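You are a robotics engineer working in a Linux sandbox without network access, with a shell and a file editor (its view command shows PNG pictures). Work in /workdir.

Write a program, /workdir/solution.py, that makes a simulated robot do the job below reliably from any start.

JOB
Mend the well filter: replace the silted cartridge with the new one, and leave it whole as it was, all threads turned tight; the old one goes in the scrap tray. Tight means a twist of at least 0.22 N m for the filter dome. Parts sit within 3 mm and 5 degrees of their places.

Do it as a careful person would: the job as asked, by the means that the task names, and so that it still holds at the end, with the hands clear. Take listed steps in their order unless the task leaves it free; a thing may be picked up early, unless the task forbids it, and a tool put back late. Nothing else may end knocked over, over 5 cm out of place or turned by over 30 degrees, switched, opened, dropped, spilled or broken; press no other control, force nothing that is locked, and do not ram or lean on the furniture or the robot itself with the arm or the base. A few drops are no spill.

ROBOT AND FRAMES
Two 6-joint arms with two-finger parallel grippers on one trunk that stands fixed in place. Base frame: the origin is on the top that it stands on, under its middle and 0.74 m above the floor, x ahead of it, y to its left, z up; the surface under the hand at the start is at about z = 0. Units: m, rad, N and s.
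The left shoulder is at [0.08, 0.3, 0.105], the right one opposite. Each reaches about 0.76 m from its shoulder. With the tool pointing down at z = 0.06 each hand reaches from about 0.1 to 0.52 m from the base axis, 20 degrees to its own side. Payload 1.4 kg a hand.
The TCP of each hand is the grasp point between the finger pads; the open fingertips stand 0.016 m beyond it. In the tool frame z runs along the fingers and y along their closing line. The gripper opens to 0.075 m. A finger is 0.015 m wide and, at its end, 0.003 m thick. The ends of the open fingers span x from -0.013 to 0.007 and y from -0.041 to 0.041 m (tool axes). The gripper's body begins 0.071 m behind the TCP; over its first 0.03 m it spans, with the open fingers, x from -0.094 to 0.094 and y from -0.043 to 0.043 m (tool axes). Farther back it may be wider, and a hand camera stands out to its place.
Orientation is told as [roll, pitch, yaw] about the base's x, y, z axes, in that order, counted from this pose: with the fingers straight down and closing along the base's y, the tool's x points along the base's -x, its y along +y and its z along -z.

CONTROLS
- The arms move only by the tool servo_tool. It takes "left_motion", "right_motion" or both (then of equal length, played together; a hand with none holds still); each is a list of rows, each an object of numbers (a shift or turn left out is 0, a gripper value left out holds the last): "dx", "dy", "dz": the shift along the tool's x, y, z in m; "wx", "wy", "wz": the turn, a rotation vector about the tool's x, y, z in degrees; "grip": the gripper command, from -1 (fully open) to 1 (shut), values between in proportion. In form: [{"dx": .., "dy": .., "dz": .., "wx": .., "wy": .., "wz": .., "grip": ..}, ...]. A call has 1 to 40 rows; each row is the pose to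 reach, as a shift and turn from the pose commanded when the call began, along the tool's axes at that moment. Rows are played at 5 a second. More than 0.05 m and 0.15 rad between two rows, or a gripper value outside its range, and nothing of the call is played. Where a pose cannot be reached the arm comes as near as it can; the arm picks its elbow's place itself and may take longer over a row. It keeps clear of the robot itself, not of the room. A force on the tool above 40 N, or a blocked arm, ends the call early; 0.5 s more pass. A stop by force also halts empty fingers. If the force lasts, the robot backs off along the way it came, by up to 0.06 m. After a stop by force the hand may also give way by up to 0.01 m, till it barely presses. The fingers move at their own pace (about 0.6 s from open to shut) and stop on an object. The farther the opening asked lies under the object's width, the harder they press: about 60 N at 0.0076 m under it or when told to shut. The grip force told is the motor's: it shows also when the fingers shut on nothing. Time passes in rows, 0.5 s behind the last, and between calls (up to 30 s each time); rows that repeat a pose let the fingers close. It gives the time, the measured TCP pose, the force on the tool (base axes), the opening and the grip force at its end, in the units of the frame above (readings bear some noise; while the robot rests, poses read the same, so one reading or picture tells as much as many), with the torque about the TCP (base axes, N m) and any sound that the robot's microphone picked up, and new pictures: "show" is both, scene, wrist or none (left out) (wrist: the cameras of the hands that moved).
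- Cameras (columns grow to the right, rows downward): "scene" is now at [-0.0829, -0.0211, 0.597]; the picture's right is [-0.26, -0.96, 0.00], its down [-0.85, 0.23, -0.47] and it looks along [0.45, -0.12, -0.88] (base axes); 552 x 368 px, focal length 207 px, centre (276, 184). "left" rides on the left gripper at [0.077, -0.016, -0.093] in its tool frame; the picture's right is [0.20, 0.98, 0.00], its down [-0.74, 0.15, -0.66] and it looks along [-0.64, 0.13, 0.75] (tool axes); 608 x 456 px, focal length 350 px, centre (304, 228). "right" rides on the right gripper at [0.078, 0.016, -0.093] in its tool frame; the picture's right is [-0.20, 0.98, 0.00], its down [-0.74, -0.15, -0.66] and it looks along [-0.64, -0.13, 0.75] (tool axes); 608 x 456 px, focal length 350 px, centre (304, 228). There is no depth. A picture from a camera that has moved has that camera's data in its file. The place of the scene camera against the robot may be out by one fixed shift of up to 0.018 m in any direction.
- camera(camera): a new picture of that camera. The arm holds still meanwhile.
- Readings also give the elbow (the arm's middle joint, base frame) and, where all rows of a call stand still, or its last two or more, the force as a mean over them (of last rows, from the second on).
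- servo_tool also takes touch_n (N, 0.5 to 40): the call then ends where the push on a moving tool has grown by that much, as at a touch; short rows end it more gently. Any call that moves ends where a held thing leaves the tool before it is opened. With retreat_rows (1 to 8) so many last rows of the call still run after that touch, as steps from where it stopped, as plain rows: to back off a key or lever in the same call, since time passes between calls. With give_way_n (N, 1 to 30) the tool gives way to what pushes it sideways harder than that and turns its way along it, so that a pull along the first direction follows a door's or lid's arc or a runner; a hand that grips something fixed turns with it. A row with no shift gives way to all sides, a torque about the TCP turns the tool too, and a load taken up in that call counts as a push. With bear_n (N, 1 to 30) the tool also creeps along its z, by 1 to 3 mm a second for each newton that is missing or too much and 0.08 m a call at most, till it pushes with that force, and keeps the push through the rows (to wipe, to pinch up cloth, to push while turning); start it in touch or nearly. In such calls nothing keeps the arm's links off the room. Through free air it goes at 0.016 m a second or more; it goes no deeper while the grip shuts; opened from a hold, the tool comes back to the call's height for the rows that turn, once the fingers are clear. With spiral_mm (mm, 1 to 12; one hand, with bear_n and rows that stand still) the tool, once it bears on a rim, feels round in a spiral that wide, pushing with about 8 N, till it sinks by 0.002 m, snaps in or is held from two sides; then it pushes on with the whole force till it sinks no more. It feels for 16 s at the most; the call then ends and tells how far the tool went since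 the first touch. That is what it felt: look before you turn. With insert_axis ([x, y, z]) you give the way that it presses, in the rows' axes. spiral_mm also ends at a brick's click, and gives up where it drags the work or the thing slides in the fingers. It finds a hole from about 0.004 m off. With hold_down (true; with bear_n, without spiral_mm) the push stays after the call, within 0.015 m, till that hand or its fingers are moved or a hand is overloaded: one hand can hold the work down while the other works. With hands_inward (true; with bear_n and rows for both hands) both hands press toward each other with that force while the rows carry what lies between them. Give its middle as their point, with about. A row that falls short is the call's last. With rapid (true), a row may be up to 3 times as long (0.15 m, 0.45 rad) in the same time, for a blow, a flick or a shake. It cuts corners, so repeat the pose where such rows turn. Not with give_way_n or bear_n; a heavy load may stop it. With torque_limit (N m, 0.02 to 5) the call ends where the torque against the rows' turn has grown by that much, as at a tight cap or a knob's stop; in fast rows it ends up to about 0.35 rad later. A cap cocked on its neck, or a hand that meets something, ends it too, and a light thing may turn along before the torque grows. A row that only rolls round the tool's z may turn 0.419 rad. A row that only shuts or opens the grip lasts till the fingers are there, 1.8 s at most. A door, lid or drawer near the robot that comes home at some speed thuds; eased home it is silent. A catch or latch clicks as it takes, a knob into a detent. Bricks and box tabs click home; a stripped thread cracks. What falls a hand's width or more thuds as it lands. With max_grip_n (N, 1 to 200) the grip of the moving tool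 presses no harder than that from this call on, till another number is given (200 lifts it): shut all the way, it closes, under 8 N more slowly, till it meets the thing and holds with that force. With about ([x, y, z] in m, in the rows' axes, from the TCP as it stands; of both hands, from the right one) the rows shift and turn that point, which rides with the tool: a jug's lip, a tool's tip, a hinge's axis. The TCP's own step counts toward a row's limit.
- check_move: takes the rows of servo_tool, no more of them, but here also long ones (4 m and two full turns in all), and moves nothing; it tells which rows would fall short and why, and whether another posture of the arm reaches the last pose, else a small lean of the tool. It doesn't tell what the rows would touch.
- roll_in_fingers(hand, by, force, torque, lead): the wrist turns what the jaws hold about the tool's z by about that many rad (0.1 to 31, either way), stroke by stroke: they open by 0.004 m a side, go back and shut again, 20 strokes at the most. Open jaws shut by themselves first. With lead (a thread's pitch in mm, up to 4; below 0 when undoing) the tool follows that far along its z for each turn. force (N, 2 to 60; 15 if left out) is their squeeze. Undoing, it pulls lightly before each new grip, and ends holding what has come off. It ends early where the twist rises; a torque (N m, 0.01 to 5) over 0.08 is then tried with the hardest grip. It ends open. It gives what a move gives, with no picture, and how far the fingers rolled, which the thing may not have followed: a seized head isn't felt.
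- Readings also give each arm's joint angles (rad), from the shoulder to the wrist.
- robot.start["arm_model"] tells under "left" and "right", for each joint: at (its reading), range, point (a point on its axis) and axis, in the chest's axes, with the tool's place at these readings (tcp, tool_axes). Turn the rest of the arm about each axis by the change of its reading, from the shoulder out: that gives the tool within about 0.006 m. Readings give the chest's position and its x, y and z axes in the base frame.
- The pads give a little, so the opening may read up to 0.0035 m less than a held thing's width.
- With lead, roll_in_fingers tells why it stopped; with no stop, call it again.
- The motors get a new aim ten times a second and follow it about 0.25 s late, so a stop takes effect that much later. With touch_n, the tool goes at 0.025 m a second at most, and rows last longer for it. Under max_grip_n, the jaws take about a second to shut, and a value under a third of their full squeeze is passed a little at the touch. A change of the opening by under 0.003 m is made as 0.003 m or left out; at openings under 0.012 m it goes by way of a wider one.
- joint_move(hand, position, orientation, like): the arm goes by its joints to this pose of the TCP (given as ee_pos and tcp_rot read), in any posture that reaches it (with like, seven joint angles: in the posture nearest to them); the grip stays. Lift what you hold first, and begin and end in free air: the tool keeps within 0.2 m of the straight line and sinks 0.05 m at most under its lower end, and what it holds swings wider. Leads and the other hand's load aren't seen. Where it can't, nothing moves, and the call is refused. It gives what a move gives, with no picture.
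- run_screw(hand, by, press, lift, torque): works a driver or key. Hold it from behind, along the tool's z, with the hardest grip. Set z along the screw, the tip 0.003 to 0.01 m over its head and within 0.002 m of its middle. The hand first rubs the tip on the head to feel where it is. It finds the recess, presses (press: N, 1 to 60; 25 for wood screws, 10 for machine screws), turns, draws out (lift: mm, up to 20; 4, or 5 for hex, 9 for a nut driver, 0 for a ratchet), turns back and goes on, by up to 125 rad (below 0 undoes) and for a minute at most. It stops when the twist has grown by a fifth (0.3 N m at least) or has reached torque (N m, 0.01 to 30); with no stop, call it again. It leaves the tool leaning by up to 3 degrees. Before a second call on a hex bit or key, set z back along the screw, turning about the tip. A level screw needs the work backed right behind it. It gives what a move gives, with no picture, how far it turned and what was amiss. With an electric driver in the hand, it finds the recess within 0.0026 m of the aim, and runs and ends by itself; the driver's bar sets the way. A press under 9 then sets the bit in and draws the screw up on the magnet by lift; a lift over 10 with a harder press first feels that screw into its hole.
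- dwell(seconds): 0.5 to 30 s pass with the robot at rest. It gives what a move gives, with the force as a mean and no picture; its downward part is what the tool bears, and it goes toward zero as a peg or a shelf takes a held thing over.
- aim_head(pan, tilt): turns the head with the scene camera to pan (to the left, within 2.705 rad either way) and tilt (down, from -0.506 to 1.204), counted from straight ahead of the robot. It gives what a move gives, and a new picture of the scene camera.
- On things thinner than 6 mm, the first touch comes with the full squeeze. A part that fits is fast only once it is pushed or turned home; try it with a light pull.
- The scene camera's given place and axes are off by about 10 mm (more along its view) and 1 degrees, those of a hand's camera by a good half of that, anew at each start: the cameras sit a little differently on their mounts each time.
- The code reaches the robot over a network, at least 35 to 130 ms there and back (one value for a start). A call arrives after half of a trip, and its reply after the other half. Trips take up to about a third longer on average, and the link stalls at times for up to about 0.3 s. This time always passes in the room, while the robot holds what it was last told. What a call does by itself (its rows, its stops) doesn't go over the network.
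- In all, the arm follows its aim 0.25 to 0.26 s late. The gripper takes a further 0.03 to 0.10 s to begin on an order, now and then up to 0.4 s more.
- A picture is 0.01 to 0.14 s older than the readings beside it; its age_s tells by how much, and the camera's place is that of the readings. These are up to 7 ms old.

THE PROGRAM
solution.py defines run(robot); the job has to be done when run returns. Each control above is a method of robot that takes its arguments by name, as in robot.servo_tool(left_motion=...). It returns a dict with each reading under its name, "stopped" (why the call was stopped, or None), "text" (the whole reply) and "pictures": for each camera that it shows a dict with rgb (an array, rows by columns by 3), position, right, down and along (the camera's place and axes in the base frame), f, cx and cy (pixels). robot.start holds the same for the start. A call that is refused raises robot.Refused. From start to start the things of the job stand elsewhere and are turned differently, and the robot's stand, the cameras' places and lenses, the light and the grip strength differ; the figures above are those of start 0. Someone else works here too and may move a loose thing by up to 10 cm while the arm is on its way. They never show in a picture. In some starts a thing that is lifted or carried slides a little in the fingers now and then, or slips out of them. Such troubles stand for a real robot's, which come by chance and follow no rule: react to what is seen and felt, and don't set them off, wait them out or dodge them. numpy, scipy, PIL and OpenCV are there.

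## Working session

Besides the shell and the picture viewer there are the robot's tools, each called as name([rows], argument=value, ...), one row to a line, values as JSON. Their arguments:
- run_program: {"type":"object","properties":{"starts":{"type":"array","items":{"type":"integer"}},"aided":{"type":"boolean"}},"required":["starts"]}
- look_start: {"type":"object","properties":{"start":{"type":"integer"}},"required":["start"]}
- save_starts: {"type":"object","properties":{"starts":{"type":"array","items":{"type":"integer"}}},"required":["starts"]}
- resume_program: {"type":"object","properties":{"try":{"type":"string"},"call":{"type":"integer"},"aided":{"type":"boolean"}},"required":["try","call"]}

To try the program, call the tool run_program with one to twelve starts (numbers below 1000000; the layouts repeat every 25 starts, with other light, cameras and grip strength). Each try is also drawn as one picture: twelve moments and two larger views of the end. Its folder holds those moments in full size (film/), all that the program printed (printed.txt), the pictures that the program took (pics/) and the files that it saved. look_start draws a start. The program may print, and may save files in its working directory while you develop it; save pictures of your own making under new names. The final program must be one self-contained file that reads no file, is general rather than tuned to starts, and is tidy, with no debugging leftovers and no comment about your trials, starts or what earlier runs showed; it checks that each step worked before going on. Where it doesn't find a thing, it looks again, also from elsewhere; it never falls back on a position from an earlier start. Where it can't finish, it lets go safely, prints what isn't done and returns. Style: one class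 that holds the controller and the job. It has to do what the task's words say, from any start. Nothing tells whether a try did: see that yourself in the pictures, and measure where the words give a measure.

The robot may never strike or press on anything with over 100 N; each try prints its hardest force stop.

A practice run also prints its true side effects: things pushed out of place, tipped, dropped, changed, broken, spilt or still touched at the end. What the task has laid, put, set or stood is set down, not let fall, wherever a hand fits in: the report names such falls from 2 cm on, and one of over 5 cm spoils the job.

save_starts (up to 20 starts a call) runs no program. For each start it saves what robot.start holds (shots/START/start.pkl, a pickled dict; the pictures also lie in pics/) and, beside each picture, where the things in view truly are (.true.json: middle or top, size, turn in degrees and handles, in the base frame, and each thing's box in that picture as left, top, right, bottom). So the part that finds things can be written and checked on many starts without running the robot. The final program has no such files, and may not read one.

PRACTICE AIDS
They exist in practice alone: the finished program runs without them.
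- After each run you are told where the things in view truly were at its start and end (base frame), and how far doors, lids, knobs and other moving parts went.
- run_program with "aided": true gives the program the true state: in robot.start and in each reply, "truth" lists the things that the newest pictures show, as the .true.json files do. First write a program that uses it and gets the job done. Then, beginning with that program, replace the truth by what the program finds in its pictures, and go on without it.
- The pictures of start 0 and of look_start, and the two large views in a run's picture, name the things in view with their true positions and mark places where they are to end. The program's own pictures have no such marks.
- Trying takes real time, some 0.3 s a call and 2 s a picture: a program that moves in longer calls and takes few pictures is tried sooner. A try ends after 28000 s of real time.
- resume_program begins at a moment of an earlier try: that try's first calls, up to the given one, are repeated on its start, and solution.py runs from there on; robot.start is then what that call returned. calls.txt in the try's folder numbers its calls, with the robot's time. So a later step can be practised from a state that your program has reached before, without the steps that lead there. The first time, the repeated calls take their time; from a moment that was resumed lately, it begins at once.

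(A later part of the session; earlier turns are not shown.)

```bash
cd /workdir; cat src/b_arm.py src/b_vision.py
```

```text
# Heights of the parts' feet in the filter (the bung's in the screen), and what each must clear to come off.
SEATS = {"dome": 0.053, "screen": 0.04, "bung": 0.049, "old cartridge": 0.028, "new cartridge": 0.028}
CLEAR_HEIGHT = {"dome": 0.122, "screen": 0.098, "bung": 0.101, "old cartridge": 0.064, "new cartridge": 0.064}
WIDTHS = {"dome": 0.0125, "screen": 0.055, "bung": 0.017, "old cartridge": 0.046, "new cartridge": 0.046}
SQUEEZE = {"dome": 200, "screen": 50, "bung": 40, "old cartridge": 45, "new cartridge": 45}
LEAD, THREAD_ANGLE = 3 * MM / (2 * np.pi), 6 * np.pi
THREAD_START = SEATS["dome"] + LEAD * THREAD_ANGLE
TIGHT = 0.9  # N m as the motors read it, which leaves room for their friction

# The score from which a search counts as a find, the share of an outline that a fit has to
# match where that isn't half, and the extra room left round roughly known things.
CLEARLY = {"filter": 0.33, "leaflet": 0.35, "tray": 0.45, "new cartridge": 0.65, "old cartridge": 0.3,
           "dome": 0.3, "screen": 0.3, "bung": 0.4}
MATCHED = {"screen": 0.43, "filter": 0.75}
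DOUBT = {"leaflet": 20 * MM, "wall": 10 * MM, "tray": 5 * MM}

# How far a thing may be from its recorded pose: shifts along and turns about its own axes.
FIXED = np.full(6, 1e-5)
SEATED = np.r_[1.5 * MM, 1.5 * MM, 1.5 * MM, 1 * DEG, 1 * DEG, 1e-5]
TURNING = np.r_[1 * MM, 1 * MM, 1 * MM, 0.3 * DEG, 0.3 * DEG, 2 * DEG]
LOOSE = np.r_[4 * MM, 4 * MM, 1e-5, 1e-5, 1e-5, 2 * DEG]

# Calibration views of the filter: swing and tilt in degrees, distance behind it and height.
VIEWS = [(0, 15, 0.07, 0.2), (40, 10, 0.07, 0.18), (70, 5, 0.06, 0.18), (0, 25, 0.07, 0.18),
         (-40, 10, 0.07, 0.18), (-70, 5, 0.06, 0.18), (0, 10, 0.04, 0.19)]
SWINGS = np.array([0, 15, -15, 30, -30, 50, -50, 70, -70, 90, -90]) * DEG
TILTS = np.array([10, 3, 16, 19, 22, 25, 28, 34, 40, -5]) * DEG
ELBOW_BEND = 45 * DEG  # a straighter arm strays from where its motors read it

ROW = "dx", "dy", "dz", "wx", "wy", "wz"
FRICTION = np.array([0.04, 0.1, 0.15, 0.5, 0.4, 0.55]) * DEG
POLE = np.c_[np.linspace((0, 0, 0.01), (-0.16, 0, 0.31), 10), [0.055] + [0.028] * 9]

# Spheres round the gripper's body, camera and wrist, in the tool frame: x, y, z and radius.
HAND = np.vstack([np.c_[grid((-78, -39, 0, 39, 78), (-27, 27), (-88,)), np.full(10, 19)],
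                  [(80, 0, -100, 34), (40, 0, -115, 25), (-44, 0, -125, 45), (-44, 0, -175, 45)]]) * MM
FINGER = np.array([(1, 1, 13, 4), (-3, 2, 3, 6), (-16, 3, -12, 8), (0, 5, -14, 7), (-32, 8, -32, 10),
                   (-3, 8, -32, 9), (-45, 14, -55, 14), (-8, 14, -55, 14)]) * MM

# Standard deviations of an arm's errors: joint offsets, sag, its stand, its camera's
# mount, and what is left over at one posture.
ARM_SPREAD = np.r_[[2 * DEG] * 6, [1 * DEG] * 3, 15 * MM, 15 * MM, 6 * MM, 0.5 * DEG, 0.5 * DEG, 3 * DEG,
                   [4.5 * MM] * 3, [0.6 * DEG] * 3, [0.7 * MM] * 3, [0.2 * DEG] * 3]


class FilterService:
    """The controller of the robot and the steps of the job."""

    def __init__(self, robot):
        self.robot = robot
        self.pivot = np.zeros(3)
        self.things = {}
        self.arms = [self.describe_arm(side) for side in ("left", "right")]
        self.gaze, self.overviews = robot.start["head pan, tilt"], []
        self.take_readings(robot.start)
        for arm in self.arms:
            arm.aim, arm.sense = arm.q, np.zeros(6)

    # ------------------------------------------------------------ the arms and their errors

    def describe_arm(self, side):
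        start = self.robot.start
        model, chest = start["arm_model"][side], framed(start["chest position"], start["chest axes"])
        axes = np.array(model["axis"])[JOINTS] @ chest[:3, :3].T
        zero, limits = np.array(model["at"])[JOINTS], np.array(model["range"])[JOINTS].T
        limits[0, 2] = ELBOW_BEND
        return Record(side=side, zero=zero, q=zero, rest=zero, limits=limits,
                      points=apply(chest, np.array(model["point"])[JOINTS]), axes=axes / norm(axes)[:, None],
                      tcp=chest @ framed(model["tcp"], model["tool_axes"]),
                      mount=np.linalg.inv(self.reading(start, side)) @ camera_pose(start["pictures"][side]),
                      errors=np.zeros(len(ARM_SPREAD)), cov=np.diag(ARM_SPREAD ** 2), calibrated=False)

    @staticmethod
    def reading(reply, side):
        turn = Rotation.from_euler("xyz", reply[side + "_tcp_rot"]).as_rotvec()
        return pose(reply[side + "_ee_pos"], turn) @ DOWNWARD

    def take_readings(self, reply):
        """Takes over the joint angles; what was learnt of a posture fades as the arm leaves it."""
        self.reply = reply
        for arm in self.arms:
            angles = np.array(reply[arm.side + "_joint angles"])[JOINTS]
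            q = self.correct(arm, angles, self.chain(arm, angles)[0], self.reading(reply, arm.side))
            keep = np.r_[np.ones(21), np.full(6, np.exp(-norm(q - arm.q) / 0.5))]
            arm.errors = arm.errors * keep
            arm.cov = arm.cov * np.outer(keep, keep) + np.diag((1 - keep ** 2) * ARM_SPREAD ** 2)
            arm.q, arm.width = q, reply[arm.side + "_grip_width"]

    @staticmethod
    def chain(arm, q):
        """The tool's pose at these joint angles, with a point on each joint's axis and the axes."""
        place, points, axes = np.eye(4), [], []
        for point, axis, angle in zip(arm.points, arm.axes, q - arm.zero):
            points.append(place[:3, :3] @ point + place[:3, 3])
            axes.append(place[:3, :3] @ axis)
            link = pose(point, axis * angle)
            link[:3, 3] -= link[:3, :3] @ point
            place = place @ link
        return place @ arm.tcp, np.array(points), np.array(axes)

    def correct(self, arm, q, now, goal):
        """One Newton step of the joints that takes the tool from one pose toward another."""
        tool, points, axes = self.chain(arm, q)
        jacobian = np.vstack([np.cross(axes, tool[:3, 3] - points).T, 0.2 * axes.T])
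        shift, turn = gap(now, goal)
        step = jacobian.T @ np.linalg.solve(jacobian @ jacobian.T + 1e-6 * np.eye(6), np.r_[shift, 0.2 * turn])
        return q + step * min(1, 0.5 / (abs(step).max() + 1e-9))

    def stand(self, arm, errors=None):
        """Where this arm's base frame truly lies, with the filter taken as fixed."""
        errors = arm.errors if errors is None else errors
        return turned(pose(errors[9:12]), errors[12:15], self.pivot)

    def tool(self, arm=None, q=None, errors=None):
        """The true pose of an arm's tool."""
        arm = arm or self.arm
        q, errors = arm.q if q is None else q, arm.errors if errors is None else errors
        tool, points, axes = self.chain(arm, q)
        levers = np.cross(axes, tool[:3, 3] - points)[:, 2] / 0.3
        true_q = q + errors[:6] + np.r_[0, errors[6:9], 0, 0] * levers
        return self.stand(arm, errors) @ self.chain(arm, true_q)[0] @ pose(errors[21:24], errors[24:27])

    def solve(self, arm, goal, q=None):
        """The joint angles that bring the tool truly to a pose, or None."""
        q = arm.q if q is None else q
        back = np.linalg.inv(self.stand(arm))
        for _ in range(16):
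            q, before = self.correct(arm, q, back @ self.tool(arm, q), back @ goal), q
            if abs(q - before).max() < 2e-3:
                return q
        return None

    def fingers(self, arm, width=None):
        """The poses of the two fingers in the tool frame; one is the other's mirror image."""
        finger = pose((0, (arm.width if width is None else width) / 2, 0))
        return finger, np.diag([1.0, -1, 1, 1]) @ finger

    def spheres(self, arm, q, width=None):
        """Centres and radii of spheres that cover an arm and its hand."""
        tool, (_, points, axes) = self.tool(arm, q), self.chain(arm, q)
        crook = points[2] + 0.24 * np.cross(points[3] - points[2], axes[2])
        bones = (points[1], points[2], 7), (crook, points[3], 7), (points[4], points[5], 2)
        links = apply(self.stand(arm), np.vstack([np.linspace(*bone) for bone in bones]))
        hand = np.vstack([HAND[:, :3]] + [apply(f, FINGER[:, :3]) for f in self.fingers(arm, width)])
        radii = np.r_[np.full(len(links), 42 * MM), HAND[:, 3], FINGER[:, 3], FINGER[:, 3]]
        return np.vstack([links, apply(tool, hand)]), radii

    # ------------------------------------------------------------ pictures

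    def develop(self, picture, arm=None):
        """A picture with its material maps, judged against the colour of the bench."""
        shot = Record(rgb=cv2.GaussianBlur(picture["rgb"].astype(np.float32), (0, 0), 0.7), arm=arm,
                      given=camera_pose(picture), f=picture["f"], centre=np.array([picture["cx"], picture["cy"]]) - 0.5)
        shot.open = self.unhidden(shot)
        red, green, blue = np.moveaxis(np.log(shot.rgb + 8), -1, 0)
        colours = np.array([blue - red, green - 0.6 * red - 0.4 * blue, green])
        cool, tint, shot.light = colours - self.bench_colour(shot, colours)[:, None, None]
        blue, red = ramp(cool, 0.66, 0.95), ramp(-tint, 0.2, 0.35)
        steel = ramp(cool, 0.12, 0.36) * (1 - blue)
        dark = ramp(cool - 0.35 * shot.light, 0.18, 0.48) * ramp(-shot.light, 0.1, 0.45) * (1 - blue)
        brown = ramp(-cv2.GaussianBlur(tint, (0, 0), 1), 0.025, 0.07) * (1 - red) * (1 - steel)
        shot.maps = np.array([blue, steel * (1 - dark), steel, dark, red, brown, 0 * red])
        return shot

    def bench_colour(self, shot, colours):
        """The coolness, tint and lightness of the wood that a picture shows close by."""
        middle = shot.given[:3, 3] * [1, 1, 0] if shot.arm else (0.27, 0, 0)
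        points = grid(span(0.25, 0.005), span(0.25, 0.005), [0]) + middle
        pixels = self.pixels(shot, apply(np.linalg.inv(self.camera(shot)), points))
        cool, tint, _ = samples = np.array([self.sample(colour, pixels) for colour in colours])
        wood = (self.sample(shot.open, pixels) > 0) & (cool > -1.1) & (cool < -0.28) & (tint > -0.15)
        return np.median(samples[:, wood] if wood.any() else samples, 1)

    def camera(self, shot, errors=None):
        if shot.arm is None:
            return shot.given
        errors = shot.arm.errors if errors is None else errors
        return self.tool(shot.arm, errors=errors) @ shot.arm.mount @ pose(errors[15:18], errors[18:21])

    @staticmethod
    def pixels(shot, points):
        return points[..., :2] / np.maximum(points[..., 2:], 1e-3) * shot.f + shot.centre

    @staticmethod
    def sample(image, pixels, *layer):
        where = np.broadcast_arrays(*layer, pixels[..., 1], pixels[..., 0])
        return map_coordinates(image, where, order=1, mode="nearest")

    def unhidden(self, shot):
        """The pixels of a picture that the robot doesn't cover."""
        mask = np.zeros(shot.rgb.shape[:2], np.uint8)
        mask[2:-2, 2:-2] = 1
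        view = np.linalg.inv(self.camera(shot))
        if shot.arm:
            mask[-50:] = 0
            for finger in self.fingers(shot.arm):
                corners = self.pixels(shot, apply(view @ self.tool(shot.arm) @ finger, SHAPES["finger"].corners))
                for part in (corners[:8], corners[8:]):
                    cv2.fillConvexPoly(mask, cv2.convexHull(part.round().astype(np.int32)), 0)
        balls = np.vstack([POLE] + [np.c_[self.spheres(arm, arm.q)] for arm in self.arms if arm is not shot.arm])
        for centre, radius in zip(apply(view, balls[:, :3]), balls[:, 3]):
            if centre[2] > 0.05:
                size = (radius + 6 * MM) * shot.f * norm(centre) / centre[2] ** 2
                cv2.circle(mask, self.pixels(shot, centre).round().astype(int), int(min(size, 200)), 0, -1)
        return mask

    def project(self, shot, form, places):
        """A shape's edge samples at poses in the camera's frame: points, pixels and outward normals."""
        eyes = -np.einsum("kji,kj->ki", places[:, :3, :3], places[:, :3, 3])
        points, tangents, outwards = outline(form, eyes)
        seen = apply(places, points)
        pixels = self.pixels(shot, seen)
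        along, out = (self.pixels(shot, apply(places, points + 1e-4 * d)) - pixels for d in (tangents, outwards))
        normals = along[..., ::-1] * [1, -1] / (norm(along)[..., None] + 1e-12)
        return seen, pixels, normals * np.sign((normals * out).sum(-1, keepdims=True))

    def contrast(self, shot, name, places, reach=4 * MM):
        """For each pose, how well a thing's materials end at its edges in a picture."""
        form, view, scores = SHAPES[name], np.linalg.inv(self.camera(shot)), []
        for batch in np.array_split(places, len(places) // 1000 + 1):
            seen, pixels, normals = self.project(shot, form, view @ batch)
            step = normals * np.maximum(reach * shot.f / np.maximum(seen[..., 2:], 0.05), 1.5)
            inside, outside = (self.sample(shot.maps, pixels + side * step, form.material) for side in (-1, 1))
            valid = (self.sample(shot.open, pixels) > 0) & (seen[..., 2] > 0.03) & (form.material != SHADE)
            expected = np.maximum(valid.sum(1), 0.6 * (form.material != SHADE).sum())
            scores.append(((inside - outside) * valid).sum(1) / expected)
        return np.concatenate(scores)

    def search(self, shot, name, centre, extent, yaws=None):
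        """The best upright pose of a thing round a point, from coarse to fine, and its score."""
        form = SHAPES[name]
        step, turn = form.stride, form.stride / form.radius
        yaws = yaws or np.arange(0, form.period + 1e-6, turn)
        rows = grid(span(extent, step), span(extent, step), [0], yaws) + np.r_[centre, 0]
        rows = rows[self.plausible(shot, name, rows[:, :3])]
        if not len(rows):
            return pose(centre), 0
        offsets = grid([-1, 0, 1], [-1, 0, 1], [0], [-1, 0, 1] if form.period else [0])
        for keep in (30, 12, 6, 1):
            scores = self.contrast(shot, name, standing(rows), max(step, 4 * MM))
            best = rows[np.argsort(-scores)[:keep]]
            step, turn = step / 2, turn / 2
            rows = np.unique((best[:, None] + offsets * [step, step, 0, turn]).reshape(-1, 4).round(6), axis=0)
        return standing(best)[0], scores.max()

    def plausible(self, shot, name, points):
        """Which of the points are in the picture, within the arms' range and not taken by another thing."""
        seen = apply(np.linalg.inv(self.camera(shot)), points + SHAPES[name].corners.mean(0))
        free = (seen[:, 2] > 0.04) & (abs(self.pixels(shot, seen) - shot.centre) < shot.centre).all(1)
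        free &= np.min([norm(points - arm.points[0]) for arm in self.arms], 0) < 0.6 + SHAPES[name].radius
        if points[0, 2] < 0.01:
            for other in set(self.things) - {name, "tray"}:
                if self.things[other].on is None:
                    free &= distance(SHAPES[other], apply(np.linalg.inv(self.where(other)), points)) > 5 * MM
        return free

    def agreement(self, shot, name, places, blur):
        """For each pose, how well a picture's edges of any colour run along those of a thing and its load."""
        down, right = np.gradient(np.log(shot.rgb + 8), axis=(0, 1))
        slopes = right + 1j * down
        grain = (slopes ** 2).sum(-1) / ((abs(slopes) ** 2).sum(-1) + 0.04 ** 2) * shot.open
        grain = np.array([cv2.GaussianBlur(part, (0, 0), blur) - cv2.GaussianBlur(part, (0, 0), 8)
                          for part in (grain.real, grain.imag)])
        view, back, scores = np.linalg.inv(self.camera(shot)), np.linalg.inv(self.where(name)), []
        for part in (name, *self.stack(name)):
            _, pixels, normals = self.project(shot, SHAPES[part], view @ places @ back @ self.where(part))
            x, y = np.moveaxis(normals, -1, 0)
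            scores.append(self.sample(grain, pixels, 0) * (x * x - y * y) + self.sample(grain, pixels, 1) * 2 * x * y)
        return np.hstack(scores).mean(1)

    def find_in_hand(self, shot, name):
        """Searches the ways a thing can have slid and pitched in the fingers, small changes first."""
        tool, thing = self.tool(), self.things[name]
        steps = np.array([1.5 * MM, 0.8 * MM, 1.5 * MM, 2.5 * DEG])
        rows = grid(span(9 * MM, steps[0]), [0], span(16 * MM, steps[2]) + 9 * MM, span(15 * DEG, steps[3]))
        offsets = grid(*[[-1, 0, 1]] * 4)
        for keep, blur in (25, 2), (8, 1.2), (3, 0.7), (1, 0.7):
            places = np.array([tool @ pose(row[:3], (0, row[3], 0)) @ thing.place for row in rows])
            scores = self.agreement(shot, name, places, blur) - abs(rows) @ [3, 3, 1, 0.15]
            best = np.argsort(-scores)[:keep]
            steps = steps * [0.6, 0.8, 0.6, 0.6]
            rows = np.unique((rows[best, None] + offsets * steps).reshape(-1, 4).round(6), axis=0)
        if scores.max() > 0.08:
            thing.place = np.linalg.inv(tool) @ places[best[0]]
        return scores.max()

    def rib_turn(self, shot):
        """How far the dome's rib is seen turned from its recorded pose."""
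        form, turns = SHAPES["dome"], span(np.pi / 2, 1.5 * DEG)
        places = np.linalg.inv(self.camera(shot)) @ self.where("dome") @ standing(grid([0], [0], [0], turns))
        _, pixels, normals = (values[:, form.material == SHADE] for values in self.project(shot, form, places))
        inside, outside = (self.sample(shot.light, pixels + side * normals) for side in (-1.5, 1.5))
        blue = self.sample(shot.maps[BLUE], pixels - 2 * normals) * self.sample(shot.open, pixels)
        return turns[(abs(inside - outside).clip(max=0.25) * blue).sum(1).argmax()]

    def bare(self, point, radius=0.055):
        """Whether there is nothing but the bench round a point, in the newest overview that shows it."""
        offsets = grid(span(radius, 0.005), span(radius, 0.005), [0])
        for shot in reversed(self.overviews):
            pixels = self.pixels(shot, apply(np.linalg.inv(self.camera(shot)), point + offsets[norm(offsets) < radius]))
            if self.sample(shot.open, pixels).mean() > 0.95:
                return (self.sample(shot.maps[[BLUE, STEEL, DARK, RED]].max(0), pixels) > 0.5).mean() < 0.08
        return False

    def not_red(self, shot):
        """The share of the tray's recorded opening that a picture shows in another colour, the load apart."""
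        view = np.linalg.inv(self.camera(shot))
        seen = apply(view @ self.where("tray"), grid(span(0.087, 0.003), span(0.063, 0.003), [0.035]))
        pixels = self.pixels(shot, seen)
        wider = np.diag([1.15, 1.15, 1.1, 1]) @ pose(-3 * MM * UP)
        load = [(name, view @ self.where(name) @ wider) for name in self.stack("hand")]
        shown = self.in_sight(shot, seen, pixels, load) & (self.sample(shot.open, pixels) > 0)
        return 1 - (self.sample(shot.maps[RED], pixels[shown]) > 0.3).sum() / max(shown.sum(), 1)

    def edge_shifts(self, shot, pixels, normals, material, reach, sharp):
        """How far along its normal each edge is seen, if at all: where its material ends, or at any sharp step."""
        steps = span(reach.max() + 2, 0.5)
        lines = pixels[:, None] + steps[:, None] * normals[:, None]
        if sharp:
            colours = np.stack([self.sample(shot.rgb[..., k], lines) for k in range(3)], -1)
            strength, least = norm(colours[:, 2:-4] - colours[:, 4:-2]), 6
        else:
            profile = self.sample(shot.maps, lines, material[:, None])
            strength, least = profile[:, :-6] - profile[:, 6:], 0.3
        before, middle, after = strength[:, :-2], strength[:, 1:-1], strength[:, 2:]
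        nearness = (steps[4:-4] / reach[:, None]) ** 2
        merit = np.where((middle > before) & (middle >= after) & (middle > least) & (nearness <= 1),
                         middle * np.exp(-nearness), 0)
        best = np.arange(len(pixels)), merit.argmax(1)
        bend = (before - 2 * middle + after)[best] - 1e-9
        shifts = steps[4:-4][best[1]] + np.clip(0.25 * (before - after)[best] / bend, -0.25, 0.25)
        return shifts, merit[best] > 0

    # ------------------------------------------------------------ where things are

    def note(self, name, place, on=None):
        """Records a thing's pose: on the bench, in the "hand", or on another thing."""
        self.things[name] = Record(place=place, on=on)

    def set_on(self, name, place, on=None):
        """Records that a thing stands at a pose of the base frame, on the bench or on another thing."""
        self.note(name, np.linalg.inv(self.where(on)) @ place if on else place, on)

    def stack(self, name):
        """The things that rest on a thing."""
        above = [other for other, thing in self.things.items() if thing.on == name]
        return above + [upper for other in above for upper in self.stack(other)]

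    def where(self, name, tool=None, nudges=None):
        thing, pivot = self.things[name], pose(SHAPES[name].grip)
        place = thing.place
        if nudges and name in nudges:
            place = place @ pivot @ nudges[name] @ np.linalg.inv(pivot)
        if thing.on == "hand":
            return (self.tool() if tool is None else tool) @ place
        return self.where(thing.on, tool, nudges) @ place if thing.on else place

    def fit(self, shot, spreads, needed):
        """Fits outlines to a hand's picture, which refines the arm's errors and the things' poses.

        spreads gives six standard deviations for each thing to be fitted. Nothing is changed
        unless the needed ones are clearly seen.
        """
        arm, size = shot.arm, len(ARM_SPREAD)
        prior = np.r_[arm.errors, np.zeros(6 * len(spreads))]
        cov = block_diag(arm.cov, np.diag(np.concatenate(list(spreads.values())) ** 2))

        def nudges(state):
            return {name: pose(*row) for name, row in zip(spreads, state[size:].reshape(-1, 2, 3))}

        def bodies(state):
            tool, moved = self.tool(arm, errors=state[:size]), nudges(state)
            places = [self.where(name, tool, moved) for name in self.things]
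            places += [tool @ moved.get("finger", np.eye(4)) @ finger for finger in self.fingers(arm)]
            return np.linalg.inv(self.camera(shot, state[:size])) @ places

        names = [*self.things, "finger", "finger"]
        rates = np.array([bodies(prior + step) for step in 1e-5 * np.eye(len(prior))]) @ np.linalg.inv(bodies(prior))
        rates = np.concatenate([rates[..., :3, 3], rates[..., [2, 0, 1], [1, 2, 0]]], -1) / 1e-5
        state, information, matched = prior, np.linalg.inv(cov), {}
        for narrowing in (1, 0.7, 0.5, 0.3, 0.15, 0.05, 0, 0, 0):
            places, terms = bodies(state), []
            for k, name in enumerate(names):
                if name not in spreads:
                    continue
                seen, pixels, normals = (a[0] for a in self.project(shot, SHAPES[name], places[k:k + 1]))
                visible = self.in_sight(shot, seen, pixels, zip(names, places))
                seen, pixels, normals, material = (a[visible] for a in (seen, pixels, normals, SHAPES[name].material))
                matched[name] = 0
                if len(seen) < 10:
                    continue
                gradient = np.c_[normals * shot.f, -((pixels - shot.centre) * normals).sum(1)] / seen[:, 2:]
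                rows = np.c_[gradient, np.cross(seen, gradient)] @ rates[:, k].T
                reach = np.clip(2.5 * narrowing * np.sqrt((rows @ cov * rows).sum(1)), 2.5, 25)
                shifts, found = self.edge_shifts(shot, pixels, normals, material, reach, narrowing == 0)
                matched[name] = (found & (abs(shifts) < 1)).sum() / max(len(seen), 25)
                terms.append(np.c_[rows, shifts + rows @ (state - prior), reach][found])
            if not terms:
                return False
            terms = np.vstack(terms)
            rows, shifts, reach = terms[:, :-2], terms[:, -2], terms[:, -1]
            for scale in (1, 0.4, 0.2):
                misfit = (shifts - rows @ (state - prior)) / (scale * reach)
                weighted = rows.T / (1 + misfit ** 2) / (0.6 * reach) ** 2
                posterior = np.linalg.inv(information + weighted @ rows)
                state = prior + posterior @ weighted @ shifts
        self.clarity = matched
        if any(matched[name] < MATCHED.get(name, 0.5) for name in needed):
            return False
        arm.errors, arm.cov = state[:size], posterior[:size, :size]
        for name, nudge in nudges(state).items():
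            if name in self.things and name != "filter":
                pivot = pose(SHAPES[name].grip)
                self.things[name].place = self.things[name].place @ pivot @ nudge @ np.linalg.inv(pivot)
        return True

    def in_sight(self, shot, seen, pixels, bodies):
        """Which points, given in the camera's frame, are in the picture with nothing in front."""
        height, width = shot.open.shape
        visible = (seen[:, 2] > 0.02) & (pixels > 3).all(1) & (pixels < [width - 4, height - 55]).all(1)
        for name, place in bodies:
            back = np.linalg.inv(place)
            visible[visible] = ~blocks(SHAPES[name], back[:3, 3], apply(back, seen[visible]))
        return visible
```

```bash
cd /workdir; cat src/c_motion.py
```

```text
    # ------------------------------------------------------------ moving

    def call(self, control, **arguments):
        self.take_readings(getattr(self.robot, control)(**arguments))
        return self.reply

    def play(self, targets, grip=None, **options):
        """Takes the motors through joint targets and tells whether nothing stopped them.

        The aim keeps its lead over the motors and takes up the friction of each joint that reverses.
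        """
        arm = self.arm
        aims, lead = [arm.aim], arm.aim - arm.q - FRICTION * arm.sense
        for before, q in zip([arm.q, *targets], targets):
            arm.sense = np.where(abs(q - before) > 0.08 * DEG, np.sign(q - before), arm.sense)
            aim = np.clip(q + lead + FRICTION * arm.sense, *(arm.limits + [[0.015], [-0.015]]))
            shift, turn = gap(self.chain(arm, aims[-1])[0], self.chain(arm, aim)[0])
            aims += list(np.linspace(aims[-1], aim, int(max(norm(shift) / 0.042, norm(turn) / 0.135)) + 2)[1:])
        for first in range(0, len(aims) - 1, 40):
            start, *places = (self.chain(arm, aim)[0] for aim in aims[first:first + 41])
            steps = (gap(np.eye(4), np.linalg.inv(start) @ place) for place in places)
            rows = [dict(zip(ROW, np.r_[shift, turn / DEG].tolist()), **({"grip": grip} if grip else {}))
                    for shift, turn in steps]
            reply = self.call("servo_tool", **{arm.side + "_motion": rows}, **options)
            stopped = reply["stopped"] or "out of reach" in reply["text"]
            arm.aim = aims[first + len(rows)]
            if stopped or "bear_n" in options:
                arm.aim, arm.sense = arm.q, np.zeros(6)
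            self.mind_load()
            if stopped:
                return False
        return True

    def load(self):
        """The thing that the fingers hold, or None."""
        return next((name for name, thing in self.things.items() if thing.on == "hand"), None)

    def holds(self, name):
        return abs(self.arm.width - WIDTHS[name]) < 4 * MM

    def mind_load(self):
        """Breaks off if the load has left the fingers, and records it where it will have landed."""
        name = self.load()
        if name and not self.holds(name):
            place = self.where(name)
            if norm((place[:3, 3] - self.pivot)[:2]) < 0.015:
                self.set_on(name, upright(self.seat(name)[:3, 3], yaw_of(place)), "filter")
            else:
                self.set_on(name, raised(place, -place[2, 3]))
            raise RuntimeError(f"the {name} slipped out of the fingers")

    def posture(self, arm, goal, q=None, lean=0.0, margin=0.04):
        """Joint angles within the limits for a pose, or None. To reach it, the hand may lean about its load's foot."""
        axis = np.cross(direction(self.bearing(arm, goal[:3, 3])), UP)
        foot, angle = self.where(self.load(), goal) if self.load() else goal, 0.0
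        while angle <= lean:
            found = self.solve(arm, turned(goal, axis * angle, foot[:3, 3]), q)
            excess = 0.1 if found is None else max((found - arm.limits[1]).max(), (arm.limits[0] - found).max()) + margin
            if excess <= 0:
                return found
            angle += max(0.4 * excess, 0.3 * DEG)
        return None

    def postures(self, places, lean):
        """Joint angles for one pose after another, or None if any is out of reach."""
        found = [self.arm.q]
        for place in places:
            found.append(self.posture(self.arm, place, found[-1], lean))
            if found[-1] is None:
                return None
        return found[1:]

    def follow(self, places, lean=12 * DEG, **options):
        targets = self.postures(places, lean)
        if targets is None:
            raise RuntimeError("a pose is out of the arm's reach")
        return self.play(targets, **options)

    def glide(self, goal, step=0.02, **options):
        return self.follow(between(self.tool(), goal, step), **options)

    def slide(self, goal, stage=0.015, **options):
        """Goes straight and slowly to a pose in stages, each of which makes up for what the last one missed."""
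        return all(self.glide(place, 3 * MM, **options) for place in between(self.tool(), goal, stage))

    def bear(self, rows=3, **options):
        """Lets the hand creep straight down till something bears it; returns how far it sank."""
        before = self.tool()
        self.play([self.arm.q] * rows, bear_n=8, insert_axis=(-before[2, :3]).tolist(), **options)
        return before[2, 3] - self.tool()[2, 3]

    def sink(self, goal, stage):
        """Goes down to a pose; tells whether it got there. Friction can feign a touch, so each is tried."""
        for _ in range(8):
            if self.slide(goal, stage, touch_n=10):
                return True
            if self.bear() < 4 * MM:
                break
        return False

    def settle(self, goal, point=(0, 0, 0), tolerance=0.8 * MM):
        """Goes to a pose and makes one point of the tool frame exact, by the big joints, which stick least."""
        arm = self.arm
        self.glide(goal, 4 * MM)
        for _ in range(4):
            here, there = (apply(place, np.array([point]))[0] for place in (self.tool(), goal))
            if not tolerance < norm(there - here) < 8 * MM:
                break
            _, points, axes = self.chain(arm, arm.q)
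            step = np.linalg.solve(np.cross(axes[:3], here - points[:3]).T, there - here)
            self.play([arm.q + share * np.r_[step, 0, 0, 0] for share in (0.4, 0.8)])

    def squeeze(self, force):
        """Shuts the fingers with this force, or opens them wide for 0."""
        if force:
            self.play([self.arm.q] * 4, grip=1, max_grip_n=force)
        else:
            self.play([self.arm.q] * 2, grip=-1)

    # ------------------------------------------------------------ keeping clear

    @staticmethod
    def bearing(arm, point):
        return np.arctan2(*(point - arm.points[0])[1::-1])

    def root(self, name):
        """What a thing rests on in the end: the "hand", or the lowest thing of its stack."""
        while name != "hand" and self.things[name].on:
            name = self.things[name].on
        return name

    def clearance(self, arm, q, ignore=()):
        """The least gap between an arm at these joint angles, with what it holds, and all else."""
        centres, radii = (values[1:] for values in self.spheres(arm, q))
        own = len(centres) - len(HAND) - 2 * len(FINGER)
        for name in self.stack("hand"):
            corners = apply(self.where(name, self.tool(arm, q)), SHAPES[name].corners)
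            centres, radii = np.vstack([centres, corners]), np.r_[radii, np.zeros(len(corners))]
        gaps = [(centres[:, 2] - radii).min() + 15 * MM]
        for name in self.things:
            if self.root(name) not in ("hand", *ignore):
                local = apply(np.linalg.inv(self.where(name)), centres)
                gaps.append((distance(SHAPES[name], local) - radii).min() - DOUBT.get(name, 0))
        for other in self.arms:
            first = own if other is arm else 0
            balls, sizes = (values[:2] for values in self.spheres(arm, q)) if first else self.spheres(other, other.rest)
            balls = np.vstack([balls, apply(self.stand(other), other.points[:1]), POLE[:, :3]])
            sizes = np.r_[sizes, 0.05, POLE[:, 3]]
            gaps.append((norm(centres[first:, None] - balls) - radii[first:, None] - sizes).min() - 8 * MM)
        return min(gaps)

    def route(self, goal, height, dip):
        """Poses up, round the arm's stand at a height, and down; dip draws the middle toward the stand."""
        ends, foot = (self.tool(), goal), self.arm.points[0] * [1, 1, 0]
        tops = [raised(end, height - end[2, 3]) for end in ends]
        bearings = [self.bearing(self.arm, end[:3, 3]) for end in ends]
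        first, last = (np.linalg.inv(upright(foot, bearing)) @ top for bearing, top in zip(bearings, tops))
        sweep, radius = wrap(bearings[1] - bearings[0]), max(first[0, 3], last[0, 3])
        count = int(max(abs(sweep) * max(radius / 0.025, 9), dip / 0.008, len(between(first, last, 0.025)))) + 1
        across = []
        for share in np.linspace(0, 1, count + 1)[1:]:
            place = blend(first, last, share)
            place[0, 3] = max(place[0, 3] - dip * np.sin(np.pi * share), min(place[0, 3], 0.15))
            across.append(upright(foot, bearings[0] + sweep * share) @ place)
        return between(ends[0], tops[0], 0.02), across, between(tops[1], goal, 0.02)

    def travel(self, goal):
        """Goes to a pose by the lowest way that is clear; tells whether there is one."""
        floor, best = max(self.tool()[2, 3], goal[2, 3]), (5 * MM, None)
        for rise, dip in grid([0, 0.02, 0.04, 0.07, 0.1, 0.14], [0, 0.06, 0.13]):
            up, across, down = self.route(goal, floor + rise, dip)
            targets = self.postures(up + across + down, 25 * DEG)
            if targets is not None:
                room = min(self.clearance(self.arm, q) for q in targets[len(up) - 1:len(up + across)])
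                best = max(best, (room - 0.05 * rise, targets), key=lambda entry: entry[0])
                if room > 18 * MM:
                    break
        if best[1] is None:
            return False
        return self.play(best[1] + best[1][-1:])

    def go(self, goal):
        if not (self.travel(goal) or self.travel(goal)):
            raise RuntimeError("there is no clear way for the arm")

    @staticmethod
    def hovering(arm, heading, radius, height=0.21, tilt=17 * DEG):
        """A pose well above the bench."""
        return hand_pose(arm.points[0] * [1, 1, 0] + radius * direction(heading) + height * UP, heading, tilt)

    def back_off(self):
        """Draws the hand up and back from its first place, which may be a tight one, by the clearest straight way."""
        arm = self.arm
        goals = [self.hovering(arm, heading * DEG, radius) for radius in (0.21, 0.28) for heading in (0, 15, -15)]
        ways = filter(None, (self.postures(between(self.tool(), goal, 0.02), 25 * DEG) for goal in goals))
        self.play(max(ways, key=lambda way: np.mean([min(self.clearance(arm, q), 0.04) for q in way]), default=[]))
        arm.rest = arm.q

    def retire(self):
        """Takes the working arm to a place of rest that is well clear of the filter."""
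        rests = [self.hovering(self.arm, heading * DEG, 0.29) for heading in (0, 20, -20, 45, -45)]
        if not any(self.travel(rest) for rest in rests if norm((rest[:3, 3] - self.pivot)[:2]) > 0.1):
            raise RuntimeError("there is no clear way to a place of rest")
        self.arm.rest = self.arm.q

    def nearest_arm(self):
        return min(self.arms, key=lambda arm: norm(arm.points[0] - self.pivot))

    def use(self, arm):
        """Makes an arm the working one, calibrated, and lets the other rest."""
        if arm is not self.arm:
            self.retire()
            self.arm = arm
        if not arm.calibrated:
            self.calibrate()

    def approach(self, arm, name, place, tilt, headings=None):
        """The merit and the heading of the best way to hold a thing that stands at a place."""
        point = apply(place, SHAPES[name].grip[None])[0]
        bearing, rise = self.bearing(arm, point), self.headroom(name, place) - 5 * MM
        ignore = [self.root(name)] if self.root(name) != "filter" else []
        ignore += [other for other in ("filter", "tray") if self.stands_in(other, place)]
        best = -np.inf, None
        for heading in bearing + SWINGS if headings is None else headings:
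            cost = (6 * abs(wrap(heading - bearing)) + 12 * abs(tilt - 10 * DEG) + 40 * max(tilt - 25 * DEG, 0)) * MM
            if 20 * MM - cost < best[0]:
                continue
            low = self.posture(arm, hand_pose(point, heading, tilt), arm.zero, margin=0.09)
            high = None if low is None else self.posture(arm, hand_pose(point + rise * UP, heading, tilt), low, 0, 0.06)
            if high is not None:
                room = min(20 * MM, *(self.clearance(arm, q, ignore) for q in (low, high)))
                if room > 2 * MM and room - cost > best[0]:
                    best = room - cost, heading
        return best

    def stands_in(self, name, place):
        local = apply(np.linalg.inv(self.where(name)), place[None, :3, 3])
        return distance(SHAPES[name], local)[0] < 1 * MM

    def headroom(self, name, place):
        """How far a thing has to rise from a place to be free of what is round it."""
        top = CLEAR_HEIGHT[name] if self.stands_in("filter", place) else 0.035 if self.stands_in("tray", place) else 0.012
        return top + 12 * MM - place[2, 3]

    def grips(self, name, target):
        """The ways to take a thing from where it is to a target: merit, arm, the hand's tilt and its heading."""
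        place, options = self.where(name), []
        for arm in self.arms:
            bearing = self.bearing(arm, place[:3, 3])
            ribs = [bearing + wrap(yaw_of(place) - bearing, np.pi)] if name == "dome" else None
            for tilt in TILTS:
                merit, heading = self.approach(arm, name, place, tilt, ribs)
                if heading is not None:
                    merit += self.approach(arm, name, target, tilt)[0] - 10 * MM * (arm is not self.arm)
                    options.append((merit, arm, tilt, heading))
        return [option for option in options if option[0] > -np.inf]

    def plan(self, name, target):
        options = self.grips(name, target)
        if not options:
            raise RuntimeError(f"no hand can take the {name} where it has to go")
        return max(options, key=lambda option: option[0])[1:]
```

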